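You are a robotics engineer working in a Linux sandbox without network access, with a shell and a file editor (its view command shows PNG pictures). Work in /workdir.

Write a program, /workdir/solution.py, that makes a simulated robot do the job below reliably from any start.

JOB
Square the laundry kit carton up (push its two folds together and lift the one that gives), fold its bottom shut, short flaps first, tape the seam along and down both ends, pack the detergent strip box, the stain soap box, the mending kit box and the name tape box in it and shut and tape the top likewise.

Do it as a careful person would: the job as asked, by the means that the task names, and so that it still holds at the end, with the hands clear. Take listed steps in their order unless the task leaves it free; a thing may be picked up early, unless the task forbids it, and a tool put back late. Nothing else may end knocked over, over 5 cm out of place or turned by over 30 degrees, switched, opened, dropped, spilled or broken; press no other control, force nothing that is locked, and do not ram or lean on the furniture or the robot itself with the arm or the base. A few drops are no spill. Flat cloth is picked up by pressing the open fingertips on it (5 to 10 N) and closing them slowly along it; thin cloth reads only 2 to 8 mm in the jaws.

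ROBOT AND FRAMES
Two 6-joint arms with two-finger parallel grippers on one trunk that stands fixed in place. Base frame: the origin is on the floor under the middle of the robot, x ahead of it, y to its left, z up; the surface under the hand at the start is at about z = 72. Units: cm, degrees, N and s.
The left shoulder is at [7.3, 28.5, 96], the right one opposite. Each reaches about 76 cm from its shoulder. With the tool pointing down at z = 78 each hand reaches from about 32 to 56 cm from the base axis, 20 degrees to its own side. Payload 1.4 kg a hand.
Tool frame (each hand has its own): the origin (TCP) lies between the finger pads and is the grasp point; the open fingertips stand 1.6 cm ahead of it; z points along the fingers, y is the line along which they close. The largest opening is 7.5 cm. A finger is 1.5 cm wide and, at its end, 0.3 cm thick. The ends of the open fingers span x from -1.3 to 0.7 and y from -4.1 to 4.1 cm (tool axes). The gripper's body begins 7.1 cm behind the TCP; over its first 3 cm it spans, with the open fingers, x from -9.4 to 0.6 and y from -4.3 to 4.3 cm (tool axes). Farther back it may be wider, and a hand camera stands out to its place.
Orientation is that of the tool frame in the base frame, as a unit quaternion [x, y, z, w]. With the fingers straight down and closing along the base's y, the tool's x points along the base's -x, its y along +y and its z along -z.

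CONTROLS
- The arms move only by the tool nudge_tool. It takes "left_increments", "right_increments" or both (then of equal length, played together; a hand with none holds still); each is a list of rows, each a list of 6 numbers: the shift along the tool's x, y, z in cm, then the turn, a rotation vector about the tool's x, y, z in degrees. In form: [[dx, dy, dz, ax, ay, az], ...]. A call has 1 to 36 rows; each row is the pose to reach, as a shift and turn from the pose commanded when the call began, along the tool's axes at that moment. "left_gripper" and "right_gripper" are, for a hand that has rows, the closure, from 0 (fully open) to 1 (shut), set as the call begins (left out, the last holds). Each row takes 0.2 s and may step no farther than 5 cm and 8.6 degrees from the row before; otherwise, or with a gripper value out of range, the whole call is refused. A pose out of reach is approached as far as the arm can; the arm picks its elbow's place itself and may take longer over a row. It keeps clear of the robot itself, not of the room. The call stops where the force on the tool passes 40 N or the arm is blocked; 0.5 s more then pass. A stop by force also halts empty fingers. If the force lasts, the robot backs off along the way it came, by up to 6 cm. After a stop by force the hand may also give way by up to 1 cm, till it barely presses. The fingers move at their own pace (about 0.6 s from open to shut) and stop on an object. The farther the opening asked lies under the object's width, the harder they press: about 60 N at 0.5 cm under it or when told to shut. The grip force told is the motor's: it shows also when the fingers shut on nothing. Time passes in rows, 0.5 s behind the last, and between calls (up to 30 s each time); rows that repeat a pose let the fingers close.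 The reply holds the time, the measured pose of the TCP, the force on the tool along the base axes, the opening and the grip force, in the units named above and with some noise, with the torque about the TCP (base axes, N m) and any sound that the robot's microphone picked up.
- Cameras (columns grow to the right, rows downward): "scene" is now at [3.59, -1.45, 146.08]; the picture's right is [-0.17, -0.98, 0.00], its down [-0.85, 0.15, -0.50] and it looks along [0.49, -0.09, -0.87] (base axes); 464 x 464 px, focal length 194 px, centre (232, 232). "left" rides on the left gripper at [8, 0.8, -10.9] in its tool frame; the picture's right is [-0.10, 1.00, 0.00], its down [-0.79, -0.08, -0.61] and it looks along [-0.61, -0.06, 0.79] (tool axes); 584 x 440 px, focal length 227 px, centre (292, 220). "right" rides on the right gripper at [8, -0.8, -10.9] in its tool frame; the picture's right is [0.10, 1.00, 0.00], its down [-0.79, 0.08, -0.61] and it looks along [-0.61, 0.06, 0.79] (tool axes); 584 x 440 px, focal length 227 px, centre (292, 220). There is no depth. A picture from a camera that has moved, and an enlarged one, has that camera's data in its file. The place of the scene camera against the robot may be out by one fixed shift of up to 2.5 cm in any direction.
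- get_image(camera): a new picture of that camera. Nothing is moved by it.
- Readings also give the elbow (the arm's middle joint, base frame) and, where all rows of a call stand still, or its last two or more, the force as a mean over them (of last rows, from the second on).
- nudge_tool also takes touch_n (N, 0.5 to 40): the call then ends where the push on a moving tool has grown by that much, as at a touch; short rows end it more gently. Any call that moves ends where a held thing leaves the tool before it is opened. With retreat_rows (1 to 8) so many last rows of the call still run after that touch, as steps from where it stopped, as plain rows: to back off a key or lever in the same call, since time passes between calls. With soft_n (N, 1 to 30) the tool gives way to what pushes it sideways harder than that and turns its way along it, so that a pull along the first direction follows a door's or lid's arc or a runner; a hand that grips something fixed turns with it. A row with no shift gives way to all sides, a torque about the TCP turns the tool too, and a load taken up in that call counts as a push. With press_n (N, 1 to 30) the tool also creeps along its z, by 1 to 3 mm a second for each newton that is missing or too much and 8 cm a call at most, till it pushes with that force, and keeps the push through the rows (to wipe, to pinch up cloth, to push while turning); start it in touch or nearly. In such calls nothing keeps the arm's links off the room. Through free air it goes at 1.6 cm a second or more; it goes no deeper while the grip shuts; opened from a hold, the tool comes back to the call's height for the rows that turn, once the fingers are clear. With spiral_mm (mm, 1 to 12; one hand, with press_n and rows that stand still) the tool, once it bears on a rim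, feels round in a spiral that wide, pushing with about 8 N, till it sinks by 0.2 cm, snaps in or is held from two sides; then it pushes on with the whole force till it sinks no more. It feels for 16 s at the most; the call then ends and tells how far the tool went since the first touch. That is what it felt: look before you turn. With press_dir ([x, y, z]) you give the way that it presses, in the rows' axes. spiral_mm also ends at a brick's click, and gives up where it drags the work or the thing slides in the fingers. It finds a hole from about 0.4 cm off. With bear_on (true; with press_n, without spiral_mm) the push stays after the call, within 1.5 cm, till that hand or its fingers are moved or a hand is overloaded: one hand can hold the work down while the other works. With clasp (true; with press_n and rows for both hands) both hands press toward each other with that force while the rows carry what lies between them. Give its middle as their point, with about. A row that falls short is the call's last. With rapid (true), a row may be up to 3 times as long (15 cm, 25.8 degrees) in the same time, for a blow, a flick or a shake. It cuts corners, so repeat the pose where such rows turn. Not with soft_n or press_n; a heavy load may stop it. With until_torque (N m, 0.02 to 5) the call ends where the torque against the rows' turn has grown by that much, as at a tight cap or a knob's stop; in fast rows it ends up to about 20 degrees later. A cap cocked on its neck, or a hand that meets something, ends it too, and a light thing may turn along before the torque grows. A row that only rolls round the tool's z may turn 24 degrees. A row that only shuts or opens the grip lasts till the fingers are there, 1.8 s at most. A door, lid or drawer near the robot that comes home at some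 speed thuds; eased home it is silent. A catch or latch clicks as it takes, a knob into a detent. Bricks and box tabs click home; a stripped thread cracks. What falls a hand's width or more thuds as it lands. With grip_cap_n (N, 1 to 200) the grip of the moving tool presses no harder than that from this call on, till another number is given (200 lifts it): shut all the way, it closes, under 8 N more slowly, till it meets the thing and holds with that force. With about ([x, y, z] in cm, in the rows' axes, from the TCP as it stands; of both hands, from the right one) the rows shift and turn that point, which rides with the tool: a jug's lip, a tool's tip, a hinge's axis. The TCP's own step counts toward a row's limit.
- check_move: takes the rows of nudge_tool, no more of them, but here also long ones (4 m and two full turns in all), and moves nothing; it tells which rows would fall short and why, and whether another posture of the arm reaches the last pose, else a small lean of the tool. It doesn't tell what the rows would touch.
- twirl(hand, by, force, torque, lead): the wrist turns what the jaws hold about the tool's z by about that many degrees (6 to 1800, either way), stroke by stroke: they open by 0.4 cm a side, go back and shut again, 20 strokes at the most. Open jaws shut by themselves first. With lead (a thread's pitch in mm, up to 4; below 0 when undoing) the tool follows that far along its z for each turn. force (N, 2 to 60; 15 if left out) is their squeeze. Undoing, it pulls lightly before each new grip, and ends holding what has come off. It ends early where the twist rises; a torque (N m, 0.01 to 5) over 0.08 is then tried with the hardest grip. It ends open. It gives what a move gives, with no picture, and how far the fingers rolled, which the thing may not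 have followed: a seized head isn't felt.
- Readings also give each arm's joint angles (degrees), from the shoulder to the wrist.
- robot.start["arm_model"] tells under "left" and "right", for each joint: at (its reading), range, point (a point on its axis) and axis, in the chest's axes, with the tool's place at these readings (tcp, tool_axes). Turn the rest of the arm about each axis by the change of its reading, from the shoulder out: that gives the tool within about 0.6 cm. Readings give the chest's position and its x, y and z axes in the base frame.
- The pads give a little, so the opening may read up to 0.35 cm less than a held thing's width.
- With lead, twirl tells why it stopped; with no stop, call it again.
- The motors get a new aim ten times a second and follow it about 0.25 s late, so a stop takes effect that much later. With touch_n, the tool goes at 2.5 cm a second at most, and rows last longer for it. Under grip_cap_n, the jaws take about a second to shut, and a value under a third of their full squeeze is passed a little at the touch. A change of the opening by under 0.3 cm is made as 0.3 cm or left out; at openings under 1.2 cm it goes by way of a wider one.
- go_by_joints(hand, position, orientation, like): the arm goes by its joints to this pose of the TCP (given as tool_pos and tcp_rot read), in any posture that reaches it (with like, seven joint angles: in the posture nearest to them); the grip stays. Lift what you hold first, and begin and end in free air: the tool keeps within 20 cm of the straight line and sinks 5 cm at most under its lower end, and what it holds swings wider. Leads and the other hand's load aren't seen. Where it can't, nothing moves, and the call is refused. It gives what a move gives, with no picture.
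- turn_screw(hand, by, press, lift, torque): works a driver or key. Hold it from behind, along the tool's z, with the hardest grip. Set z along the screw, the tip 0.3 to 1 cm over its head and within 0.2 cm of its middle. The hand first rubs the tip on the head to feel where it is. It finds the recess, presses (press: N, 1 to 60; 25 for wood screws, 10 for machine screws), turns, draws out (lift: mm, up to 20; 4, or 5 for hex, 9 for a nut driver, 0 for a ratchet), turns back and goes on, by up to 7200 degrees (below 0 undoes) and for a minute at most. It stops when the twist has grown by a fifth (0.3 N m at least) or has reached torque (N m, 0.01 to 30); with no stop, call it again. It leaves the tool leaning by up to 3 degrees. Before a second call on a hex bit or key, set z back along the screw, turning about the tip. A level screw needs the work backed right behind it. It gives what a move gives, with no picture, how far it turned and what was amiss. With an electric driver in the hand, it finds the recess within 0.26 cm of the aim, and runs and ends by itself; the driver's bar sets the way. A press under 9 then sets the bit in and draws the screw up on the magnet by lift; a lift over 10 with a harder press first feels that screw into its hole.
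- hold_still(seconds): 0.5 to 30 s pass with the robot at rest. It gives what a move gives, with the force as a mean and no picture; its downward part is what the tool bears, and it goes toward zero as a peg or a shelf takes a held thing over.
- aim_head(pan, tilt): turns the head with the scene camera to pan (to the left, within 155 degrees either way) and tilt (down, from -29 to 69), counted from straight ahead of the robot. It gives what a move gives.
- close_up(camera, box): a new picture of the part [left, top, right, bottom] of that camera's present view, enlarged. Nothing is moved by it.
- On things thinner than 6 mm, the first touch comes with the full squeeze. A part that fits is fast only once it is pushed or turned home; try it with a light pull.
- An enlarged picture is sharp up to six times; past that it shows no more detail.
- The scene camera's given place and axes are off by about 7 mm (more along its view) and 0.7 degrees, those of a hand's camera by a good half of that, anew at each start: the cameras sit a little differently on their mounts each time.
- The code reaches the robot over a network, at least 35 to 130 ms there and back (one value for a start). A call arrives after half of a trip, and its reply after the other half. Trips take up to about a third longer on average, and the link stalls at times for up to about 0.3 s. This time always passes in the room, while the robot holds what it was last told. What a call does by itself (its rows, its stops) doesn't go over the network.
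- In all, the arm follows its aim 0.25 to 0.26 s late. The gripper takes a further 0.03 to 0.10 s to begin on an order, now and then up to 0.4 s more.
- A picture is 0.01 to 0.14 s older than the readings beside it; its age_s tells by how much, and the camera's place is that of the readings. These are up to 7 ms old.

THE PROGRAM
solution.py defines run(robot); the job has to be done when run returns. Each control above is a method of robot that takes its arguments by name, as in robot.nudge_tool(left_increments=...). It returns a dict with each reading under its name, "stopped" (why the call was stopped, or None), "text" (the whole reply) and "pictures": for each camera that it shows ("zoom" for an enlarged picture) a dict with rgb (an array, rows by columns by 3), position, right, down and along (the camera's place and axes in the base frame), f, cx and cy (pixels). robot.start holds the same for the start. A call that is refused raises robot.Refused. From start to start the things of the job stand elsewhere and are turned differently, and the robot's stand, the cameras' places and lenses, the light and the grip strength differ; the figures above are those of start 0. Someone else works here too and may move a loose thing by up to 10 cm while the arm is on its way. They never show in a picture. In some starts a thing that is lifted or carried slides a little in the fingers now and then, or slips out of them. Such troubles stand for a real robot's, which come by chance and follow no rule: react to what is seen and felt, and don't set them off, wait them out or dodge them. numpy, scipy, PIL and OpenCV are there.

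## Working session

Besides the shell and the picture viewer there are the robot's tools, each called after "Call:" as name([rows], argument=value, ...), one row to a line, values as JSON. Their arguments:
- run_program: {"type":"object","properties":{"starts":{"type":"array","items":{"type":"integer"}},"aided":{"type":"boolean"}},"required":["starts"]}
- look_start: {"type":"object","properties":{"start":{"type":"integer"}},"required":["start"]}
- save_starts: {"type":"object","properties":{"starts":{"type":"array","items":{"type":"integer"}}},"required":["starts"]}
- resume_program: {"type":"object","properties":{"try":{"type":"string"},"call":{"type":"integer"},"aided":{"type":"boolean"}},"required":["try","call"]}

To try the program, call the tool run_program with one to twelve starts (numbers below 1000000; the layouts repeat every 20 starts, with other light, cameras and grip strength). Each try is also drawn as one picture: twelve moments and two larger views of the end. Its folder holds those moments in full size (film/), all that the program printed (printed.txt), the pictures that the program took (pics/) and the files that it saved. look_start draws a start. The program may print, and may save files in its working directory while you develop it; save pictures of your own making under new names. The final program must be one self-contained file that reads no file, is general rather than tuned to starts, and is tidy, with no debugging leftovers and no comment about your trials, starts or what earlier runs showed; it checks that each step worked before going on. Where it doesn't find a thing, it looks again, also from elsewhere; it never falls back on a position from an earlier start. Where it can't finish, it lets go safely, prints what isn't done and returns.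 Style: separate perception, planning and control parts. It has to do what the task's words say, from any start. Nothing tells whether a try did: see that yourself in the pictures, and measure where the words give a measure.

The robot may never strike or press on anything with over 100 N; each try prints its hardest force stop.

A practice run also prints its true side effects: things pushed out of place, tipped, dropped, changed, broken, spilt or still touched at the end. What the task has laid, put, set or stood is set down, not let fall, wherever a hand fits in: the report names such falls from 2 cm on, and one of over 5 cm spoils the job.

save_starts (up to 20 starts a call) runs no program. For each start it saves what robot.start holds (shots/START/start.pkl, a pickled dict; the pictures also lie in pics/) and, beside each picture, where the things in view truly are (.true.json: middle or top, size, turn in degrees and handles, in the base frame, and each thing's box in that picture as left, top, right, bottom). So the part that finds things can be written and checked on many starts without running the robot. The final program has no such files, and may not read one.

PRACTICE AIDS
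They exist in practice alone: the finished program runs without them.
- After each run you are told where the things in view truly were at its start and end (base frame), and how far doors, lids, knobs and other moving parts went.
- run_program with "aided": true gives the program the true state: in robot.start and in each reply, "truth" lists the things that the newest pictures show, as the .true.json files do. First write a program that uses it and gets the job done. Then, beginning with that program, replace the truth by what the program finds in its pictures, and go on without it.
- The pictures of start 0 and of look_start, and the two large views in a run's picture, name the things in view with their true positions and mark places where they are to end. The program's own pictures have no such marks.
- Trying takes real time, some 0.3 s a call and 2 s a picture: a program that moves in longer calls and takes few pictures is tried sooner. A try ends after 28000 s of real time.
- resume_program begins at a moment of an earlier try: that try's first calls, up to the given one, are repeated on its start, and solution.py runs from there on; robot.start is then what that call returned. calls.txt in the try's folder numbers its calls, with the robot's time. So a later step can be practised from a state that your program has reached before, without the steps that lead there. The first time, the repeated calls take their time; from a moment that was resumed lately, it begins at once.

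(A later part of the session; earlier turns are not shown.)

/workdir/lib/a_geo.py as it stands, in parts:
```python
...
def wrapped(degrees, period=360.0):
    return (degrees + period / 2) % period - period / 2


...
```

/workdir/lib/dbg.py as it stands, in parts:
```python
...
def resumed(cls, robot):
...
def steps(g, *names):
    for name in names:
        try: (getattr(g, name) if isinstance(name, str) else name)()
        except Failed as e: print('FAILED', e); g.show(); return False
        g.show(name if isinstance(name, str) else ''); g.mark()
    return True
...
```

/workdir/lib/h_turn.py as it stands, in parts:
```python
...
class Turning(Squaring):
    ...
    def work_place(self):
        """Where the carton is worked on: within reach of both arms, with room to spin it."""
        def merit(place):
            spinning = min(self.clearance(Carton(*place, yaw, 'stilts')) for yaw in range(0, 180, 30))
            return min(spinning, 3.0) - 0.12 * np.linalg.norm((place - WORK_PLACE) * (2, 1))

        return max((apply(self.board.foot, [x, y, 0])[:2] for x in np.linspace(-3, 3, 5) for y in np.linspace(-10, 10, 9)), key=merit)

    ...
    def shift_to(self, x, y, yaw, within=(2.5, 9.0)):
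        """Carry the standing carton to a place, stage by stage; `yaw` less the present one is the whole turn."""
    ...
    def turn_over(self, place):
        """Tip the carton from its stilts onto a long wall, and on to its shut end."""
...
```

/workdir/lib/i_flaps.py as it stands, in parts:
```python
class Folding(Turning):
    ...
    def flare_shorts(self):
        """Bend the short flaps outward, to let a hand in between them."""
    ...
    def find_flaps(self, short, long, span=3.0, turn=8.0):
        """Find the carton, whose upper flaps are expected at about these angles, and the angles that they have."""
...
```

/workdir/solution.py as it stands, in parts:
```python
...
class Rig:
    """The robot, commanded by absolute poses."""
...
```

```bash
cd /workdir; cat lib/i_flaps.py lib/j_tape.py lib/k_pack.py
```

```text
class Folding(Turning):
    """Folding the upper flaps of the standing carton shut, each hand from its own side of the seam."""
    # A fingertip's ways: how far out from the middle and how high over the rim, the tool's lean and the push in N.
    FLARE = ((8.3, 10.0, 36), (8.6, 5.8, 36), (12.0, 5.6, 35), (14.2, 4.8, 33), (15.5, 3.7, 31), (12.5, 6.0, 34), (12.0, 11.0, 36))
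    SHORT = ((11.2, 5.7, 35), (9.7, 5.2, 33), (8.2, 4.3, 31), (7.0, 2.9, 28), (6.3, 1.2, 26),
             (6.6, -2.0, 22, -1), (7.3, -3.4, 18, -2), (8.3, -4.1, 15, -3), (9.0, -4.5, 13, -4), (9.5, -4.7, 12, -5))
    LONG = ((12.0, 11.0, 34), (11.3, 6.3, 28), (8.8, 6.0, 26), (7.4, 5.5, 28), (6.0, 4.9, 32), (4.6, 4.2, 38), (3.4, 2.8, 44), (2.9, 0.6, 46))

    def seam(self, carton=None):
        """A frame in the middle of the carton's rim, x along the seam and away from the robot."""
        carton = carton or self.carton
        return level(carton['x'], carton['y'], wrapped(carton['yaw'] + 20, 180) - 20, BOARD_Z + carton.rim)

    def plan_flaps(self, options, steps, at, touch=(), sides=('left', 'right')):
        """For each hand, what gives its poses for some steps; `at(arm, *choice, *step)` is a hand's pose."""
        arms = [self.arms[side] for side in sides]
        tasks = [(options, lambda *c, arm=arm: [at(arm, *c, *step[:3]) for step in steps]) for arm in arms]
        if len(arms) == 2:
            choices = self.plan_both(*tasks, but=[self.carton], touch=touch)
        else:
            choices = [self.plan(*sides, *tasks[0], -2.0, but=[self.carton], avoid=[Cluster(self.other(*sides).balls())])]
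        return [lambda *steps, arm=arm, c=c: [at(arm, *c, *step) for step in steps] for arm, c in zip(arms, choices)]

    def plan_shorts(self, steps):
        S, (T, half) = self.seam(), self.carton.changed(**{'long+': -12, 'long-': -12}).parts()
        squaring = np.clip(0.17 * (90 - self.carton['spread']), -2.5, 2.5)

        def at(arm, yaw, tilt, out, height, lean, push=0.0, down=0.0):
            R = rot(Y, tilt * arm.way) @ tool_down(-arm.way * yaw, lean)
            tip = [-arm.way * out, arm.way * np.interp(height, (-3.5, 1, 4.5, 5.7), (2.8, 0, squaring, squaring - 0.8)), height - 0.4]
            return arm.kin.straining(S @ tip_at(R, tip), push * arm.way * S[:3, 0] - down * Z)

        return self.plan_flaps(variants((85, 72, 98, 60), (0, 7, -7, 14)), steps, at, [Block(T[i], half[i]) for i in (5, 7)])

    def over_long(self, arm, yaw, along, out, height, lean, push=0.0, down=0.0):
        S = self.seam()
        T = S @ tip_at(tool_down(-arm.way * yaw, lean), [along, arm.way * out, height])
        return arm.kin.straining(T, -push * arm.way * S[:3, 1] - down * Z)

    def flare_shorts(self):
        """Bend the short flaps outward, to let a hand in between them."""
        left, right = self.plan_shorts(self.FLARE)
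        self.go_both(*left(self.FLARE[0]), *right(self.FLARE[0]), 0.0)
        self.move(*left(self.FLARE[1]), *right(self.FLARE[1]), speed=8)
        self.march(left(*self.FLARE[2:5]), right(*self.FLARE[2:5]))
        self.wait(5)
        self.move(left(*self.FLARE[5:]), right(*self.FLARE[5:]), speed=8)

    def fold_shorts(self, packed):
        """Fold the short flaps far past the level, so that they stay there.

        The far one cannot pass the goods: the right hand holds it on them till a long flap lies over it."""
        out = 13.4 + FLAP * sin(max(0.0, -self.carton['short+'], -self.carton['short-']))
        start = (out + 0.4, 10.0, 36), (out, 5.8 - 0.2 * (out - 13.4), 36)
        left, right = self.plan_shorts(start + self.SHORT)
        leaving = (7.4, -3.0, 19), (7.0, 0, 25), (7.0, 4, 30), (7.0, 11, 40)
        self.go_both(*left(start[0]), *right(start[0]), 0.0)
        self.move(*left(start[1]), *right(start[1]), speed=8)
        self.servo(*left(start[1]), *right(start[1]), tries=1)
        free = self.march(left(*self.SHORT[:5]), right(*self.SHORT[:5]))
        if free and packed:
            self.move(right=right(*self.SHORT[5:7]), speed=2, touch_n=6)
            self.move(right=self.right.kin.straining(self.right.pose, -9 * Z), speed=2)
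        if free and not self.move(left(*self.SHORT[5:]), None if packed else right(*self.SHORT[5:]), speed=3, hold=2, touch_n=24):
            self.wait(20)
        packed = packed and free
        low = self.left.tip[2] - self.seam()[2, 3] < -2
        self.move(left(*leaving[1 - low:]), None if packed else right(*leaving[1 - low:]), speed=7)
        if packed:
            self.right.busy = True
            folding = self.plan_flaps(variants((80, 65, 95, 50), (-4, -5.5, -2.5)), self.LONG, self.over_long, sides=['left'])[0]
            self.go('left', *folding(self.LONG[0]))
            self.move(*folding(self.LONG[1]), speed=8)
            self.march(folding(*self.LONG[2:5]))
            self.move(right=right((6.5, 0, 25), (6.5, 4, 30), (6.5, 11, 40)), speed=7)
            self.right.busy = False
            self.march(folding(*self.LONG[5:7]))
            self.move(folding(self.LONG[7], (2.9, 0.4, 46, 0, 6)), speed=4, hold=10)
            self.move(folding((3.3, 2.6, 44), (5, 6, 44), (9, 12, 40)), speed=8)

    def fold_longs(self):
        """Fold both long flaps at once and press their creases; False if they were held up by the short ones."""
        left, right = self.plan_flaps(variants((80, 65, 95, 50), (0, -2, 2)), self.LONG, self.over_long)
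        self.go_both(*left(self.LONG[0]), *right(self.LONG[0]), 0.0)
        self.move(*left(self.LONG[1]), *right(self.LONG[1]), speed=8)
        folded = self.march(left(*self.LONG[2:7]), right(*self.LONG[2:7]))
        if folded:
            self.move(left(*self.LONG[7:]), right(*self.LONG[7:]), speed=4)
            self.move(left((2.9, 0.4, 46, 0, 10)), right((2.9, 0.4, 46, 0, 10)), speed=2)
            self.wait(20)
        leaving = ((3.3, 2.6, 44), (5, 6, 44), (9, 12, 40)) if folded else ((10, 6, 30), (11, 12, 34))
        self.move(left(*leaving), right(*leaving), speed=8)
        return folded

    def find_flaps(self, short, long, span=3.0, turn=8.0):
        """Find the carton, whose upper flaps are expected at about these angles, and the angles that they have."""
        expected = self.carton.changed(spread=90, yaw=heading(self.seam()[:3, 0]), **dict(zip(Carton.UPPER, (short, long) * 2)))
        views = self.watch(expected)
        carton, doubts = search(expected, views, span, turn, 1.0)[0], dict.fromkeys(Carton.UPPER[1::2], 6)
        for _ in range(2):
            for part, name in ((5, 'long+'), (7, 'long-')):
                carton = scan(carton, name, np.arange(-20, 92, 5), views, [part])
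            if max(carton['long+'], carton['long-']) < 20:
                doubts = dict.fromkeys(Carton.UPPER + ('spread',) * (carton.stance == 'stilts'), 6)
                for part, name in ((4, 'short+'), (6, 'short-')):
                    carton = scan(carton, name, np.arange(-45, 100, 5), views, [part])
            carton, rating = fitted(carton, views, 1.5, 5, self.loose([self.carton]), **doubts)
        self.carton = carton
        if rating < 0.5:
            self.find_carton(carton, **doubts)

    def fold_shut(self, packed):
        for _ in range(4):
            self.fold_shorts(packed)
            self.find_flaps(88, 52 * self.fold_longs())
            if min(self.carton['long+'], self.carton['long-']) > 35:
                return
        raise Failed('the flaps do not fold shut')


class Taping(Folding):
    """Working the tape gun with the right hand while the left one holds the flaps down."""
    CARRYING = pose(tool_down(0, 10), [-9.5, -2.6, 2.3])    # the hand's pose on the lying gun, to move it
    WORKING = pose(tool_down(180, -25), [-10, -2.6, 2.3])  # and to tape with it
    WEIGHT, MASS_POINT = 4.7, np.array([-1.5, -1.2, 2.9])
    # The roller's way: how far along the seam and how high over the lid, the gun's slope, and the push along and up in N.
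    STRIP = ((19, 5, 80, 0, 0), (16, -5, 84, 0, 0), (12.6, -5, 84, -5, 0), (12.6, -0.5, 80, -5, 2), (12.2, 0.9, 78, -4, -2),
             (11, 1.25, 76, -3, -7), (8, 1.25, 72, -2, -8), (4.5, 1.25, 67, -1.5, -8), (-5, 1.25, 55, -1.5, -8), (-5, 14, 55, 0, 0))

    def bearing(self, gun, hold, push=(0, 0, 0)):
        """The command that holds the gun at a pose against its weight and pushes with its roller."""
        kin, back = self.right.kin, inv(hold)
        return kin.straining(kin.straining(gun @ hold, self.WEIGHT * Z, apply(back, self.MASS_POINT)), push, apply(back, Gun.ROLLER))

    @staticmethod
    def gun_on(S, along, up, slope, aside=0.0):
        """The gun's pose with its roller at a place over the seam S."""
        u, v = cos(slope) * X - sin(slope) * Z, sin(slope) * X + cos(slope) * Z
        return S @ tip_at(np.column_stack([u, v, np.cross(u, v)]), [along, aside, PLY + up], Gun.ROLLER)

    def holding(self, S, yaw, lean, up=0.5, force=0.0, along=-7.0):
        return self.left.kin.straining(S @ tip_at(tool_down(yaw, lean), [along, 0, up]), -force * Z)

    def taping_room(self, carton):
        """The room left when this carton is taped, and the left hand's turn and lean for it."""
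        S, load = self.seam(carton), placed(inv(self.WORKING), Gun.BALLS)
        limits = dict(but=[self.carton, self.gun], touch=[Block(*carton.changed(**dict.fromkeys(Carton.UPPER, 90)).bounds())])
        _, right, _, q = self.ranked('right', variants(), lambda: [self.gun_on(S, *step[:3]) @ self.WORKING for step in self.STRIP],
                                     load=load, **limits)[0]
        _, left, choice, _ = self.ranked('left', variants((0, 10, -10), (45, 55, 35)), lambda *c: [self.holding(S, *c, 1.5), self.holding(S, *c, 7, 0, -11)],
                                         OPEN, avoid=[Cluster(self.right.kin.balls(q[7], 2.3, load))], **limits)[0]
        return min(left, right), choice

    def gun_place(self, carton):
        """Where the gun can lie so that the right hand takes it both ways, clear of the spinning carton."""
        spinning = Cluster(np.array([[carton['x'], carton['y'], BOARD_Z + z, 15.0] for z in (0, 8, 16)]))
        options = []
        for x, y, yaw in itertools.product(range(-6, 13, 3), range(-39, -14, 3), range(0, 100, 8)):
            gun = Gun(*apply(self.board.foot, [x, y, 0])[:2], self.board['yaw'] + yaw)
            balls = placed(gun.foot, Gun.BALLS)
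            over = (np.abs(apply(inv(self.board.foot), balls[2:, :3])[:, :2]) - (16, 43)).max()
            if over < 0 and spinning.distance(balls) > 0:
                options.append((0.01 * yaw + 0.04 * math.hypot(x - 4, y + 32) + 0.3 * max(0.0, 5 - spinning.distance(balls)), (gun,)))
        return self.plan('right', options, lambda gun: [shifted(gun.foot @ hold, up * Z) for hold in (self.CARRYING, self.WORKING) for up in (0, 9)],
                         opening=5.5, but=[self.gun, self.carton], avoid=[spinning])[0]

    def find_gun(self):
        views = [self.look_from('right', self.gun.corners(), near=22, far=38), self.overview(self.gun.corners(), 14)]
        self.gun = self.find(self.gun, 'right', 12, 30, [view for view in views if view is not None])

    def take_gun(self, hold):
        arm = self.right
        for _ in range(3):
            self.find_gun()
            T = self.gun.foot @ hold
            self.go('right', shifted(T, 8 * Z), 6.0)
            self.move(right=shifted(T, 3 * Z), speed=10)
            self.servo(right=T, tries=2, speed=6)
            self.move(right=arm.aim, grip={'right': 0.0}, hold=4)
            if 1.6 < arm.width < 3.0:
                arm.load, lying, self.gun = placed(inv(hold), Gun.BALLS + [0, 0, 0, 0.7]), self.gun, None
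                self.move(right=[self.bearing(shifted(lying.foot, up * Z), hold) for up in (1, 5)], speed=6)
                return
            self.move(right=arm.aim, grip={'right': 6.0}, hold=3)
            self.move(right=shifted(T, 9 * Z))
        raise Failed('the tape gun cannot be gripped')

    def lay_gun(self, gun, hold):
        arm = self.right
        self.go('right', self.bearing(shifted(gun.foot, 6 * Z), hold), speed=15)
        self.move(right=self.bearing(shifted(gun.foot, 2.5 * Z), hold), speed=8)
        self.servo(right=shifted(gun.foot @ hold, 1.5 * Z), tries=1, speed=6)
        self.move(right=[self.bearing(gun.foot, hold), gun.foot @ hold], speed=2, hold=1)
        self.move(right=arm.aim, grip={'right': 6.0}, hold=3)
        arm.load, self.gun = None, gun
        self.move(right=shifted(arm.aim, 9 * Z))

    def move_gun(self, gun):
        self.take_gun(self.CARRYING)
        self.lay_gun(gun, self.CARRYING)

    def lay_strip(self):
        """Lay one strip up the far end wall and along the seam, well past its middle."""
        S, (_, choice), rack = self.seam(), self.taping_room(self.carton), self.gun

        def roller(*steps):
            return [self.bearing(self.gun_on(S, *step[:3]), self.WORKING, S[:3, :3] @ (step[3], 0, step[4])) for step in steps]

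        self.go('left', self.holding(S, *choice, 9), OPEN)
        self.servo(self.holding(S, *choice, 5.5), tries=1)
        self.move([self.holding(S, *choice, 2), self.holding(S, *choice, 0.5, 8), self.holding(S, *choice, 0.5, 18)], speed=4, hold=1)
        self.left.busy, self.carton = True, self.carton.changed(**dict.fromkeys(Carton.UPPER, 90))
        self.take_gun(self.WORKING)
        self.go('right', *roller(self.STRIP[0]), speed=15)
        self.move(right=roller(self.STRIP[1]), speed=8, hold=2)
        self.move(right=roller(self.STRIP[2]), speed=3, hold=2)
        self.move(right=roller(*self.STRIP[3:8]), speed=3, hold=1)
        self.left.busy = False
        self.move([self.holding(S, *choice, 2.5), self.holding(S, *choice, 7, 0, -11)], speed=8)
        self.make_way('left', self.right.kin.balls(self.right.kin.solve(np.array(roller(*self.STRIP[7:]))), 2.3, self.right.load))
        self.move(right=roller(self.STRIP[8]), speed=3, hold=1)
        self.move(right=roller(self.STRIP[9]), speed=6)
        self.lay_gun(rack, self.WORKING)


class Packing(Taping):
    """Putting the packets into the carton: two rows and two layers, toward its far end."""
    FLOOR, SQUEEZE = 0.76, 14.0
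    SLOTS = {'detergent strip box': (3.5, 0.0), 'stain soap box': (-3.6, 0.0),  # aside of the seam, and over the floor
             'mending kit box': (3.0, 2.8), 'name tape box': (-3.0, 3.0)}

    @staticmethod
    def hand_on(packet, off, lean, tilt=0.0):
        """The hand's pose in a packet's frame, its fingertips `off` ahead of the middle."""
        return tip_at(tool_down(0, lean, tilt), [off, 0, max(0.65, 2 * packet.half[2] - 1.9) + 0.7 * packet.half[1] * sin(abs(tilt))])

    @staticmethod
    def gape(packet):
        return min(OPEN, 2 * packet.half[1] + 2.2)

    def picks(self, side, packet, leans, tilts):
        """The ranked ways (flip, off, lean, tilt) for a hand to take a packet."""
        def way(flip, *hold):
            T = packet.changed(yaw=packet['yaw'] + flip).foot @ shifted(self.hand_on(packet, *hold), packet['floor'] * Z)
            return [T, shifted(T, 4 * Z)]

        options = [(abs(off) * 0.2 + abs(tilt) * 0.1, (flip, off, lean, tilt))
                   for flip, off, lean, tilt in itertools.product((0, 180), (0, 1.3, -1.3, -2.6), leans, tilts)]
        return self.ranked(side, options, way, self.gape(packet), but=[packet])

    def stowing(self, packet, off, lean, tilt, along):
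        """The hand's poses from over the carton down to the packet's place in it."""
        aside, layer = self.SLOTS[packet.name]
        S, floor = shifted(self.seam(), -self.carton.rim * Z), self.FLOOR + layer
        way = []
        for share, height, pitch in ((0.3, 19.3, 10), (0.3, 14.5, 3), (0.45, 10.5, 0), (0.7, floor + 3, 0), (1, floor, 0)):
            R = rot(X, math.copysign(tilt, aside)) @ rot(Y, -pitch)
            lift = packet.half[1] * sin(tilt) + packet.half[0] * sin(pitch)
            way.append(S @ pose(R, [along, aside * share, height + lift]) @ self.hand_on(packet, off, lean))
        return way

    def stows(self, side, packet):
        """The ranked ways (off, lean, tilt, along) for a hand to put a packet in."""
        T, half = self.carton.parts()
        options = [(0.25 * abs(along - 2.3) + 0.03 * tilt, (off, lean, tilt, along)) for off, lean, tilt, along in
                   itertools.product((0, 1.3, -1.3, -2.6), (0, 6, 12, 18, 24), (8, 13, 18), np.arange(1.4, 4.0, 0.8))]
        return self.ranked(side, options, lambda *c: self.stowing(packet, *c), 2 * packet.half[1] + 0.3, but=[self.carton, packet],
                           touch=[Block(T[i], half[i]) for i in range(8)])

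    def plan_packing(self, side, packet):
        """The merit, the room left, and a pick and a stow that go together."""
        best = {}
        for stow in self.stows(side, packet)[::-1]:
            best[stow[2][:2]] = stow
        pairs = [(min(pick[1] + 1, stow[1]) + 0.3 * (pick[0] + stow[0]) - 0.08 * abs(pick[2][2] - lean), min(pick[1], stow[1]), pick[2], stow[2])
                 for pick in self.picks(side, packet, range(-6, 34, 6), (0, 7, -7))
                 for (off, lean), stow in best.items() if off == pick[2][1] and abs(pick[2][2] - lean) <= 12]
        return max(pairs, key=lambda pair: pair[0])

    def find_packet(self, name, span=11.0, turn=30.0):
        packet = self.packets[name]
        side = min(self.arms, key=lambda side: np.linalg.norm(self.arms[side].kin.base - packet.foot[:2, 3]) + 8 * (side == 'right'))
        points = apply(packet.foot, CORNERS * (packet.half + [5, 5, 0]))
        views = [self.look_from(side, points, near=22, far=36), self.overview(points)]
        del self.packets[name]
        try:
            packet = self.find(packet, side, span, turn, [view for view in views if view is not None])
        finally:
            self.packets[name] = packet
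        return packet

    def take(self, side, packet, flip, *hold):
        """Grip a packet gently and lift it."""
        arm, foot = self.arms[side], shifted(packet.changed(yaw=packet['yaw'] + flip).foot, packet['floor'] * Z)
        T = foot @ self.hand_on(packet, *hold)
        self.go(side, shifted(T, 5.5 * Z), self.gape(packet))
        self.servo(**{side: shifted(T, 3.2 * Z)}, tries=1, speed=8)
        self.move(**{side: shifted(arm.aim, -3.2 * Z)}, speed=2.5, touch_n=7)
        if arm.tip[2] - apply(T, TIP)[2] < 0.9:
            self.move(**{side: arm.aim}, grip={side: 0.0}, grip_cap_n=self.SQUEEZE, hold=7)
        if abs(arm.width - 2 * packet.half[1]) > 0.7:
            self.release(side, OPEN, shifted(T, 7 * Z))
            raise Lost(f'the {packet.name} was not gripped')
        centres = np.linspace(-1, 1, 3)[:, None] * (packet.half[0] - packet.half[1], 0, 0) + packet.half * Z
        arm.load = placed(inv(T) @ foot, np.column_stack([centres, np.full(3, packet.half[1] + 0.5)]))
        del self.packets[packet.name]
        self.move(**{side: shifted(arm.aim, 5 * Z)}, speed=8)

    def release(self, side, opening, way):
        arm = self.arms[side]
        arm.load = None
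        self.move(**{side: arm.aim}, grip={side: opening}, grip_cap_n=200, hold=3)
        self.move(**{side: way}, speed=8)

    def stow(self, side, packet, *choice):
        """Lower the held packet to its place and let go; False if something was in its way."""
        arm, way = self.arms[side], self.stowing(packet, *choice)
        self.go(side, way[0], speed=18)
        self.servo(**{side: way[1]}, tries=1, speed=6)
        lag = arm.aim[:3, 3] - arm.pose[:3, 3]
        self.move(**{side: [shifted(T, lag) for T in way[2:-1] + [shifted(way[-1], -0.8 * Z)]]}, speed=2.5, touch_n=6)
        depth = arm.pose[2, 3] - way[-1][2, 3]
        print('  stow', np.array(choice), 'depth', round(depth, 1))
        rising = [T for T in way[::-1] if T[2, 3] > arm.pose[2, 3] + 1]
        if depth > 1.9:
            self.move(**{side: rising}, speed=8)
            return False
        self.release(side, min(OPEN, arm.width + 1.0), rising)
        return True

    def relay(self, packet, packer):
        """Move a packet to where the packing hand takes it better."""
        side, (_, left, pick, _) = max(((side, self.picks(side, packet, range(-12, 48, 6), (0, 8, -8, 16, -16))[0]) for side in self.arms),
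                                       key=lambda plan: plan[1][0])
        if left < -1.5:
            raise Failed(f'the {packet.name} is out of reach')
        spots = [packet.changed(floor=0.0, x=x, y=y, yaw=yaw) for yaw in range(-90, 91, 30) for x, y, _ in
                 apply(self.board.foot, [[x, y, 0] for x in range(-10, 11, 4) for y in range(-38, 39, 4)])]
        things = self.obstacles([packet])
        spots = [(0.01 * math.dist(spot.foot[:2, 3], packet.foot[:2, 3]), (spot,)) for spot in spots
                 if min(thing.distance(np.column_stack([spot.corners(), np.zeros(8)])) for thing in things) > 3]
        hold, merits = self.hand_on(packet, *pick[1:3]), {}
        for hand, T in ((side, hold), (packer, self.hand_on(packet, 0, 12))):
            for merit, _, (spot,), _ in self.ranked(hand, spots, lambda spot: [spot.foot @ T, shifted(spot.foot @ T, 5 * Z)], OPEN, but=[packet]):
                merits[spot] = min(merits.get(spot, 99), merit)
        spot = max(merits, key=merits.get)
        self.take(side, packet, *pick)
        self.go(side, shifted(spot.foot @ hold, 4 * Z), speed=18)
        self.move(**{side: shifted(spot.foot @ hold, -1.5 * Z)}, speed=2.5, touch_n=5)
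        self.packets[packet.name] = spot
        self.release(side, self.gape(packet), shifted(self.arms[side].aim, 6 * Z))

    def pack(self, name, side):
        """Find a packet, bring it nearer if need be, and put it in the carton."""
        for attempt in range(5):
            packet = self.find_packet(name)
            _, left, pick, stow = self.plan_packing(side, packet)
            print('  pack', name[:5], round(left, 1), pick)
            if left < -0.3 and attempt < 2:
                self.relay(packet, side)
                continue
            self.take(side, packet, *pick)
            if self.stow(side, packet, *stow):
                return
        raise Failed(f'the {name} is not packed')
```

```bash
cd /workdir; cat > lib/x3.py <<'E'
def run(robot):
    g=resumed(Packing,robot); Rig.VERBOSE=True; g.body=1; p=g.work_place()
    def sh():
        Rig.VERBOSE=False
        g.shift_to(p[0]-1,p[1]+3, g.carton['yaw']+wrapped(-38-g.carton['yaw'],180))
    def fl():
        Rig.VERBOSE=True; g.flare_shorts(); Rig.VERBOSE=False; g.find_flaps(-25,0)
    steps(g,lambda: g.turn_over(p),sh,fl)
E
./mk a_ b_ c_ d_ e_ f_ g_ h_ i_ j_ k_ dbg x3; cat sh.py
```

```text
import sys,cv2,numpy as np,glob
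d=sys.argv[1]; d=glob.glob(f'/workdir/runs/{d}*')[0]; cols=int(sys.argv[2]); w=int(sys.argv[3])
ims=[]
for n in sys.argv[4:]:
    for f in sorted(glob.glob(f'{d}/v{n}*.png')):
        im=cv2.imread(f); im=cv2.resize(im,(w,int(w*im.shape[0]/im.shape[1])),interpolation=cv2.INTER_AREA); cv2.putText(im,f[-8:-4],(3,14),0,.5,(0,255,0),1); ims.append(im)
h=max(i.shape[0] for i in ims); M=np.zeros((h*((len(ims)+cols-1)//cols),w*cols,3),np.uint8)
for j,i in enumerate(ims): M[h*(j//cols):h*(j//cols)+i.shape[0],w*(j%cols):w*(j%cols)+i.shape[1]]=i
cv2.imwrite('/workdir/v/m.png',M)
```

Call:
resume_program(try="088_start37", call=285, aided=true)

```text
start 37: the program ran to its end; ended at 778 s after 104 calls; force stops 1, the hardest at 42 N; side effects: none; picture: runs/089_start37/film.png
truly, at the start (base frame, cm): laundry kit carton middle [33.6, 5.5, 73.1], turned -89.0 degrees; detergent strip box middle [47.8, 25.0, 74.3], turned 145.0 degrees; laundry kit carton inside top [29.1, 5.4, 80.7], turned -89.0 degrees; stain soap box middle [36.9, 30.1, 74.4], turned -92.0 degrees; mending kit box middle [29.0, 27.9, 74.0], turned -86.0 degrees; name tape box middle [23.6, 39.0, 74.1], turned 78.0 degrees; laundry kit carton back bottom flap middle [25.0, -9.7, 74.0], turned to 0.0 degrees (shut 90.0, open 0.0); laundry kit carton front bottom flap middle [24.7, 5.3, 73.1], turned to 0.0 degrees (shut 90.0, open 0.0); laundry kit carton back wall middle [33.9, -9.5, 74.0], turned to 178.0 degrees (shut 90.0, open 0.0); black work board middle [34.8, -3.0, 72.4], turned -89.0 degrees; laundry kit carton left bottom flap middle [25.0, 8.8, 73.7], turned to 0.0 degrees (shut 90.0, open 0.0); laundry kit carton left wall middle [33.5, 9.0, 73.7], turned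 to 2.0 degrees (shut 90.0, open 0.0); laundry kit carton back top flap middle [42.8, -9.3, 74.0], turned to 0.0 degrees (shut 90.0, open 0.0); laundry kit carton front top flap middle [42.4, 5.7, 73.1], turned to 0.0 degrees (shut 90.0, open 0.0); laundry kit carton left top flap middle [42.0, 9.2, 73.7], turned to 0.0 degrees (shut 90.0, open 0.0); red tape gun middle [35.9, -35.9, 75.8], turned 1.0 degrees
truly, at the end (base frame, cm): laundry kit carton middle [40.5, 3.5, 78.1], turned -39.0 degrees; detergent strip box middle [47.8, 24.9, 74.3], turned 145.0 degrees; laundry kit carton inside top [35.6, -2.4, 73.7], turned -39.0 degrees; stain soap box middle [37.0, 30.1, 74.4], turned -92.0 degrees; mending kit box middle [29.0, 27.9, 74.0], turned -86.0 degrees; name tape box middle [23.6, 38.9, 74.1], turned 78.0 degrees; laundry kit carton back top flap middle [30.5, -7.6, 87.0], turned to 6.1 degrees (shut 90.0, open 0.0); laundry kit carton right top flap middle [45.6, -10.6, 86.0], turned to -32.1 degrees (shut 90.0, open 0.0); laundry kit carton back wall middle [30.3, -7.9, 78.1], turned to 87.7 degrees (shut 90.0, open 0.0); laundry kit carton right wall middle [44.0, -9.3, 78.1], turned to 92.3 degrees (shut 90.0, open 0.0); laundry kit carton left top flap middle [25.3, 6.2, 86.1], turned to -31.4 degrees (shut 90.0, open 0.0); laundry kit carton right bottom flap middle [41.2, -6.8, 73.5], turned to 90.5 degrees (shut 90.0, open 0.0); laundry kit carton back bottom flap middle [32.7, -5.0, 73.1], turned to 90.4 degrees (shut 90.0, open 0.0); laundry kit carton front top flap middle [40.5, 3.5, 87.0], turned to 1.4 degrees (shut 90.0, open 0.0); black work board middle [34.8, -3.0, 72.4], turned -89.0 degrees; laundry kit carton left wall middle [26.7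, 4.9, 78.1], turned to 92.3 degrees (shut 90.0, open 0.0)
truly, parts that move: laundry kit carton back bottom flap turns from 90 (shut) to 0 (open) degrees: 0 at the start, 0 to 90.5 on the way, 90.4 at the end; laundry kit carton front bottom flap turns from 90 (shut) to 0 (open) degrees: 0 at the start, 0 to 90.4 on the way, 90.2 at the end; laundry kit carton back wall turns from 90 (shut) to 0 (open) degrees: 178 at the start, 87.6 to 178 on the way, 87.7 at the end; laundry kit carton left bottom flap turns from 90 (shut) to 0 (open) degrees: 0 at the start, 0 to 101.7 on the way, 98.4 at the end; laundry kit carton left wall turns from 90 (shut) to 0 (open) degrees: 2 at the start, 2 to 92.4 on the way, 92.3 at the end; laundry kit carton back top flap turns from 90 (shut) to 0 (open) degrees: 0 at the start, 0 to 6.1 on the way, 6.1 at the end; laundry kit carton front top flap turns from 90 (shut) to 0 (open) degrees: 0 at the start, -14.3 to 4.7 on the way, 1.4 at the end; laundry kit carton left top flap turns from 90 (shut) to 0 (open) degrees: 0 at the start, -59.4 to 1.1 on the way, -31.4 at the end
1 top=0.0,0.0,1.0 tilt=90 seam=80/-0  
#344 L p=-3.7,15.1,-2.1 c=-7.5,15.7,-4.5 F=-1,0,-1 R p=-6.3,-19.7,-5.1 c=-6.3,-19.5,-5.0 F=-1,-1,-1 C=42.5,-7.6,78.1 top=0.0,0.0,1.0 tilt=90 seam=80/-0  
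#345 L p=-10.3,11.9,3.7 c=-12.9,12.3,2.2 F=1,1,0 w=7.51 R p=-2.2,-2.8,14.1 c=-2.2,-2.8,14.5 F=-1,1,-0 w=7.51 C=42.5,-7.6,78.1 top=-0.0,-0.0,1.0 tilt=90 seam=80/0  
  fit Carton 0.87 3
#348 t=690  true[42.5 -7.6 78.1] seam80 top[-0.  0.  1.] Bt=6 Lb=98 Lw=92 Rb=91 Rw=92 | [42.  -8.1 78.1] 79 
#353 L p=-10.0,7.4,-8.6 c=-10.0,7.4,-8.6 F=-7,2,7 R p=10.3,-10.4,-24.8 c=10.3,-10.4,-24.8 F=8,1,1 C=40.0,-5.8,78.4 top=-0.0,0.0,1.0 tilt=88 seam=-47/-2  STOP in row 17 (left hand): the force on the tool passed its limit 
#372 t=738  true[35.5 -2.2 78.1] seam-39 top[-0. -0.  1.] Bt=6 Fb=90 Lb=98 Lw=92 Rb=91 Rw=92 | [34.8 -2.3 78.1] -39 
  pair 4.0 ((85, 0), (85, 0))
#373 L p=-12.4,2.2,2.2 c=-12.5,2.3,2.1 F=0,-1,0 C=35.5,-2.2,78.1 top=0.0,0.0,1.0 tilt=90 seam=-39/-0  
#374 R p=0.0,-6.7,-14.5 c=0.3,-6.7,-14.6 F=0,-1,0 C=35.5,-2.2,78.1 top=-0.0,-0.0,1.0 tilt=90 seam=-39/-0  
#375 L p=-12.8,2.1,-2.0 c=-12.8,2.3,-2.1 F=0,0,1 R p=0.5,-6.7,-18.6 c=0.6,-6.6,-18.8 F=-0,-0,0 C=35.5,-2.2,78.1 top=-0.0,-0.0,1.0 tilt=90 seam=-39/-0  
#376 L p=-15.3,2.1,-2.3 c=-16.2,2.3,-2.5 F=4,0,1 R p=3.4,-6.7,-18.9 c=4.1,-6.7,-19.0 F=-3,-2,1 Lt=-9 Rt=-9 C=35.4,-2.2,78.1 top=-0.0,0.0,1.0 tilt=90 seam=-39/-0  
#377 L p=-15.8,2.1,-2.3 c=-17.1,2.3,-2.4 F=3,-1,0 R p=3.5,-6.8,-18.9 c=4.7,-6.7,-18.9 F=-4,-1,0 C=35.4,-2.2,78.1 top=-0.0,0.0,1.0 tilt=90 seam=-39/-0  
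#378 L p=-17.4,2.2,-2.8 c=-19.8,2.6,-3.2 F=5,-0,3 R p=4.6,-7.3,-18.9 c=7.4,-7.6,-19.2 F=-6,-1,1 Lt=-25 Rt=-23 C=35.4,-2.2,78.1 top=-0.0,0.0,1.0 tilt=90 seam=-39/-0  
#379 L p=-18.2,2.5,-3.2 c=-20.8,2.9,-3.6 F=3,-1,2 R p=5.8,-7.4,-19.2 c=9.0,-8.1,-19.4 F=-5,1,2 Lt=-34 Rt=-31 C=35.4,-2.2,78.1 top=-0.0,0.0,1.0 tilt=90 seam=-40/-0  
#380 L p=-20.6,2.7,-4.4 c=-22.4,3.0,-4.6 F=4,0,2 R p=8.5,-8.3,-19.9 c=10.6,-9.1,-20.0 F=-4,-2,1 Lt=-59 Rt=-57 C=35.4,-2.2,78.1 top=-0.0,0.0,1.0 tilt=90 seam=-40/-0  
#381 L p=-20.5,2.7,-4.3 c=-21.6,2.9,-4.4 F=3,-0,2 R p=8.5,-8.4,-19.8 c=9.6,-9.1,-20.0 F=-2,-1,3 C=35.4,-2.2,78.1 top=-0.0,0.0,1.0 tilt=90 seam=-40/-0  
#383 L p=-16.2,2.1,2.9 c=-16.2,2.0,3.1 F=0,-0,-1 R p=4.1,-6.5,-13.7 c=4.0,-6.4,-13.6 F=-1,-0,-0 Lt=-31 Rt=-32 C=35.4,-2.2,78.1 top=-0.0,0.0,1.0 tilt=90 seam=-40/-0  
#389 t=778  true[35.4 -2.2 78.1] seam-40 top[-0. -0.  1.] Bb=90 Bt=6 Lt=-31 Lw=92 Rb=90 Rt=-32 Rw=92 | [34.5 -2.7 78.1] -41 short+=-30 short-=-31 long-=6
```

```bash
cd /workdir; cut -c1-210 runs/089_start37/printed.txt | head -64
```

```text
resumed 088_start37 285 35.7
  pair 2.8 ((60, 38, 0, 0.6), (60, 38, -30, 0.3))
  pair -99.0 ((0, 38, 0, 0.6), (60, 38, 0, 0.6))
#286 R p=-0.4,-14.5,-4.1 c=-0.5,-14.5,-4.2 F=-1,0,-0 Bb=90 Fb=90 Lb=102 Rb=92 C=37.2,-11.4,85.5 top=0.0,-0.0,-1.0 tilt=-90 seam=-39/-0  
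#287 R p=22.1,-12.9,-14.7 c=22.0,-12.5,-14.8 F=1,2,-0 C=37.2,-11.4,85.5 top=0.0,-0.0,-1.0 tilt=-90 seam=-39/-0  
#288 L p=-9.0,-3.4,4.5 c=-11.6,-2.9,2.0 F=1,0,0 C=37.2,-11.4,85.5 top=0.0,-0.0,-1.0 tilt=-90 seam=-39/-0  
#289 L p=-7.6,-3.6,-0.3 c=-11.1,-2.8,-3.0 F=-0,0,1 R p=21.8,-12.8,-19.7 c=21.5,-12.5,-19.8 F=1,-1,-0 C=37.2,-11.4,85.5 top=0.0,-0.0,-1.0 tilt=-90 seam=-39/-0  
#290 L p=-7.2,-3.9,-1.0 c=-12.9,-2.0,-5.7 F=-8,1,15 R p=19.8,-12.8,-19.8 c=19.5,-12.4,-19.8 F=2,0,-1 Ft=5 C=37.1,-12.3,85.5 top=0.0,-0.0,-1.0 tilt=-90 seam=-39/-0  
#291 L p=-4.0,-3.1,1.3 c=-6.9,-2.5,-1.7 F=-2,-1,-1 R p=17.1,-14.0,-19.6 c=15.8,-13.7,-19.4 F=3,1,-0 Ft=2 C=36.4,-11.9,85.5 top=0.0,-0.0,-1.0 tilt=-90 seam=-39/-0  
#292 L p=-4.8,9.4,0.3 c=-8.3,9.9,-2.4 F=-1,-1,-0 R p=7.2,-17.5,-19.8 c=4.8,-18.6,-19.7 F=3,-1,3 C=28.9,-8.1,85.5 top=-0.0,-0.0,-1.0 tilt=-90 seam=-49/-0  
#293 L p=-6.1,11.2,-0.6 c=-9.8,11.9,-3.0 F=-0,-0,0 R p=6.7,-21.6,-19.8 c=6.7,-21.4,-19.8 F=0,0,-0 C=28.9,-8.2,85.5 top=-0.0,-0.0,-1.0 tilt=-90 seam=-49/-0  
#294 L p=-8.1,12.7,3.9 c=-10.7,13.1,2.0 F=1,0,-1 R p=7.7,-23.1,-14.8 c=7.6,-22.6,-14.8 F=-1,-0,-2 C=28.9,-8.2,85.5 top=-0.0,-0.0,-1.0 tilt=-90 seam=-49/-0  
#295 L p=-10.2,11.9,3.9 c=-12.9,12.3,2.2 F=-0,0,1 w=7.45 R p=-14.0,-6.0,14.4 c=-14.0,-6.1,15.0 F=0,1,0 w=7.51 C=28.9,-8.2,85.5 top=-0.0,-0.0,-1.0 tilt=-90 seam=-49/-0  
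  fit Carton 0.41 3
#299 L p=-18.3,7.9,12.8 c=-19.5,8.1,12.3 F=0,-0,0 w=7.45 R p=12.1,4.2,8.4 c=12.2,4.3,8.8 F=0,-0,-0 w=7.51 C=28.9,-8.2,85.5 top=-0.0,-0.0,-1.0 tilt=-90 seam=-49/-0  
  fit Carton 0.87 6
  pair 3.7 ((90, 38, -30, 0.3), (0, 38, -30, 0.6))
#303 R p=-6.8,-4.9,10.1 c=-7.0,-5.1,10.0 F=0,-1,-1 C=28.9,-8.2,85.5 top=-0.0,-0.0,-1.0 tilt=-90 seam=-49/-0  
#304 R p=-1.2,-21.8,-8.8 c=-1.3,-21.8,-8.7 F=1,2,-0 C=28.9,-8.2,85.5 top=-0.0,-0.0,-1.0 tilt=-90 seam=-49/-0  
#305 L p=-16.9,-4.1,3.3 c=-19.7,-3.5,2.0 F=0,1,-0 C=28.9,-8.2,85.5 top=0.0,-0.0,-1.0 tilt=-90 seam=-49/-0  
#306 L p=-15.4,-4.9,-0.5 c=-19.2,-3.5,-3.0 F=-3,3,6 R p=-1.6,-21.8,-13.6 c=-1.8,-21.7,-13.7 F=-1,-0,0 C=28.9,-9.0,85.5 top=0.0,-0.0,-1.0 tilt=-90 seam=-50/-0  
#307 L p=-15.7,-5.1,-1.1 c=-21.5,-2.4,-5.4 F=-7,7,22 R p=-3.5,-21.6,-13.8 c=-3.6,-21.3,-13.7 F=-1,-1,0 C=28.9,-9.1,85.5 top=0.0,-0.0,-1.0 tilt=-90 seam=-50/-0  
#308 L p=-14.5,-5.8,-0.4 c=-15.2,-3.7,-2.3 F=-12,3,8 R p=-2.6,-21.4,-14.6 c=-6.6,-21.6,-12.2 F=9,-2,2 C=29.0,-9.9,85.5 top=-0.0,-0.0,-1.0 tilt=-90 seam=-47/0  
#309 L p=-4.9,9.7,0.1 c=-8.4,10.3,-2.4 F=-2,-1,1 R p=-11.1,-14.7,-13.0 c=-11.4,-14.6,-12.8 F=1,-1,0 C=32.6,-4.7,85.5 top=0.0,0.0,-1.0 tilt=-90 seam=-80/0  
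#310 L p=-6.1,11.2,-0.3 c=-9.9,12.1,-3.0 F=1,-1,1 R p=-9.5,-16.9,-13.7 c=-9.5,-16.7,-13.7 F=0,-0,0 C=32.6,-4.6,85.7 top=0.0,-0.0,-1.0 tilt=-89 seam=-79/-1  
#311 L p=-8.2,12.8,3.9 c=-10.8,13.3,2.0 F=-0,-1,0 R p=-8.5,-18.1,-9.0 c=-8.6,-17.9,-8.7 F=0,-0,-0 C=32.6,-4.8,85.5 top=0.0,0.0,-1.0 tilt=-90 seam=-79/0  
#312 L p=-18.5,7.7,12.9 c=-19.5,8.1,12.3 F=0,2,1 w=7.51 R p=-14.0,-6.1,14.4 c=-14.0,-6.1,15.0 F=-1,-1,-0 w=7.51 C=32.6,-4.8,85.5 top=-0.0,-0.0,-1.0 tilt=-90 seam=-79/-0  
  fit Carton 0.81 3
  pair 2.5 ((90, 35, 20, 0.6), (0, 55, 0, 0.6))
  pair 1.5 ((0, 55, 0, 0.6), (0, 45, -20, 0.6))
  tip {-350: np.float64(2.5), -170: np.float64(1.5)}
#316 L p=-16.8,3.8,2.1 c=-19.6,4.5,1.2 F=-0,0,1 R p=-5.8,-19.7,-16.3 c=-5.9,-19.1,-16.1 F=2,1,0 C=32.6,-4.8,85.5 top=-0.0,-0.0,-1.0 tilt=-90 seam=-79/-0  
#317 L p=-14.3,3.2,-0.8 c=-19.2,4.2,-3.8 F=-5,2,9 R p=-6.0,-19.3,-21.3 c=-6.3,-18.8,-21.1 F=-1,-1,0 C=33.8,-6.3,85.5 top=0.0,-0.0,-1.0 tilt=-90 seam=-79/-0  
#318 L p=-14.2,3.6,-1.5 c=-22.8,4.2,-6.8 F=-14,6,23 R p=-5.0,-17.6,-22.2 c=-7.9,-17.3,-20.9 F=7,-6,1 Ft=-6 C=34.5,-6.2,85.5 top=0.0,-0.0,-1.0 tilt=-90 seam=-79/-0  
#319 L p=-12.5,4.3,-1.0 c=-15.6,1.5,-1.7 F=-25,14,15 R p=-3.6,-17.3,-23.0 c=-10.8,-17.2,-19.6 F=16,-13,6 Ft=-14 C=35.9,-6.5,85.4 top=0.0,-0.0,-1.0 tilt=-90 seam=-81/-0  
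#320 L p=-3.3,9.7,-0.4 c=-7.1,10.8,-4.2 F=-1,-1,5 R p=-13.9,-15.2,3.2 c=-11.9,-16.5,-4.6 F=-2,-6,16 Ft=-2 C=35.3,-5.1,85.3 top=-0.0,-0.0,-1.0 tilt=-88 seam=-90/-0  
#321 L p=-4.7,11.2,-0.5 c=-9.1,13.1,-5.0 F=2,-0,8 R p=-11.1,-18.2,-3.8 c=-10.3,-18.9,-6.0 F=0,-1,-0 C=35.2,-5.1,85.4 top=-0.0,-0.0,-1.0 tilt=-89 seam=-90/-0  
#322 L p=-6.9,13.6,2.0 c=-10.0,14.3,-0.0 F=1,-1,-1 R p=-9.4,-20.1,-1.0 c=-9.4,-20.1,-1.0 F=0,1,-0 C=33.6,-5.0,85.5 top=-0.0,-0.0,-1.0 tilt=-90 seam=-89/-0  
#323 L p=-12.9,9.4,2.2 c=-15.9,10.0,1.1 F=1,1,0 w=7.51 R p=-11.5,-6.7,11.0 c=-11.6,-6.6,11.0 F=1,-0,0 w=7.48 C=33.6,-5.0,85.5 top=-0.0,-0.0,-1.0 tilt=-90 seam=-89/-0  
  fit Carton 0.51 3
  fit Carton 0.62 3
  fit Carton 0.84 3
  pair 2.8 ((90, 65, 0, 0.6), (-90, 55, 0, 0.6))
  pair 1.7 ((0, 45, 20, 0.6), (0, 45, -20, 0.6))
  tip {-361: np.float64(2.8), -181: np.float64(1.7)}
#327 L p=-14.6,7.0,2.5 c=-17.5,7.6,1.2 F=0,1,-1 R p=-17.2,-11.1,6.3 c=-17.1,-10.9,6.8 F=-0,0,1 C=33.6,-5.0,85.5 top=-0.0,-0.0,-1.0 tilt=-90 seam=-89/-0  
#328 L p=-13.6,6.4,-2.1 c=-17.2,7.2,-3.8 F=-1,-1,1 R p=-17.4,-10.7,1.3 c=-17.5,-10.6,1.8 F=-0,0,0 C=33.6,-5.1,85.5 top=-0.0,-0.0,-1.0 tilt=-90 seam=-89/-0  
#329 L p=-15.5,5.9,-4.4 c=-19.7,6.8,-5.4 F=1,-1,-1 R p=-18.6,-9.2,2.0 c=-18.7,-9.2,2.2 F=0,-0,-0 C=33.6,-5.1,85.5 top=-0.0,-0.0,-1.0 tilt=-90 seam=-89/-0  
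#330 L p=-11.7,5.2,-1.6 c=-15.4,5.0,-3.3 F=-19,21,5 R p=-17.8,-8.4,-3.0 c=-19.7,-9.0,3.3 F=17,-24,2 C=34.7,-7.1,86.8 top=0.0,0.1,-1.0 tilt=-82 seam=85/8  
#331 L p=-3.7,11.3,-0.8 c=-7.6,11.1,-4.6 F=-7,10,5 R p=-6.4,2.1,5.4 c=-4.7,4.0,9.6 F=7,-12,-2 Ft=1 C=39.4,-6.5,84.0 top=-1.0,0.2,-0.2 tilt=-11 seam=81/10  
#332 L p=-5.1,12.1,-2.5 c=-8.9,12.8,-5.0 F=-0,-1,-0 R p=-4.2,2.2,7.7 c=-4.1,2.2,8.5 F=-1,0,0 C=38.5,-5.5,82.1 top=-1.0,0.1,-0.0 tilt=-0 seam=85/8  
#333 L p=-6.9,13.5,2.0 c=-9.8,14.0,-0.0 F=-1,0,-1 R p=-3.0,1.2,13.0 c=-3.2,1.1,13.5 F=1,1,-0 C=38.6,-4.3,80.8 top=-1.0,0.1,-0.0 tilt=-0 seam=85/1  
#334 L p=-13.0,9.4,2.5 c=-15.9,10.0,1.1 F=0,0,1 w=7.51 R p=-11.4,-6.4,10.9 c=-11.6,-6.6,11.0 F=-1,0,1 w=7.51 C=38.6,-4.3,80.8 top=-1.0,0.1,-0.0 tilt=-0 seam=85/1  
  fit Carton 0.83 3
  pair 2.3 ((0, 55, 20, 0.6), (0, 55, 0, 0.6))
  tip {-366: np.float64(2.3)}
#338 L p=-9.1,12.8,1.2 c=-12.1,13.5,-0.8 F=1,0,0 R p=-3.5,-16.4,-18.4 c=-3.7,-16.0,-18.2 F=1,1,-1 C=38.6,-4.3,80.8 top=-1.0,0.1,-0.0 tilt=-0 seam=85/1  
#339 L p=-8.0,12.3,-3.8 c=-11.8,13.1,-5.8 F=-1,0,1 R p=-3.6,-15.8,-23.3 c=-4.0,-15.6,-23.2 F=0,1,1 C=38.6,-4.3,80.8 top=-1.0,0.1,-0.0 tilt=-0 seam=85/1  
#340 L p=-10.2,11.7,-6.1 c=-14.7,12.6,-7.8 F=1,0,-1 R p=-5.3,-14.4,-23.1 c=-5.4,-14.0,-23.1 F=-0,-1,2 Bt=6 C=38.6,-4.3,80.8 top=-1.0,0.1,0.0 tilt=0 seam=85/1  
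#341 L p=-6.0,11.7,-3.2 c=-10.2,9.6,-5.0 F=-7,9,1 R p=-5.1,-15.1,-23.8 c=-7.1,-12.8,-22.2 F=7,-11,-1 C=39.8,-5.7,81.6 top=-1.0,0.2,0.0 tilt=0 seam=76/6  
#342 L p=-0.3,13.5,-6.4 c=-5.0,12.2,-8.5 F=-6,11,2 R p=-7.5,-19.2,-10.8 c=-9.0,-15.7,-8.7 F=6,-13,-0 C=40.7,-7.3,80.9 top=-0.3,-0.1,1.0 tilt=74 seam=81/6  
#343 L p=-1.9,13.8,-6.7 c=-6.5,14.5,-9.5 F=1,-1,0 R p=-7.0,-18.8,-10.3 c=-7.2,-18.3,-10.0 F=-2,-0,0 Lb=98 C=42.5,-7.6,78.1 top=0.0,0.0,1.0 tilt=90 seam=80/-0  
#344 L p=-3.7,15.1,-2.1 c=-7.5,15.7,-4.5 F=-1,0,-1 R p=-6.3,-19.7,-5.1 c=-6.3,-19.5,-5.0 F=-1,-1,-1 C=42.5,-7.6,78.1 top=0.0,0.0,1.0 tilt=90 seam=80/-0  
#345 L p=-10.3,11.9,3.7 c=-12.9,12.3,2.2 F=1,1,0 w=7.51 R p=-2.2,-2.8,14.1 c=-2.2,-2.8,14.5 F=-1,1,-0 w=7.51 C=42.5,-7.6,78.1 top=-0.0,-0.0,1.0 tilt=90 seam=80/0  
```

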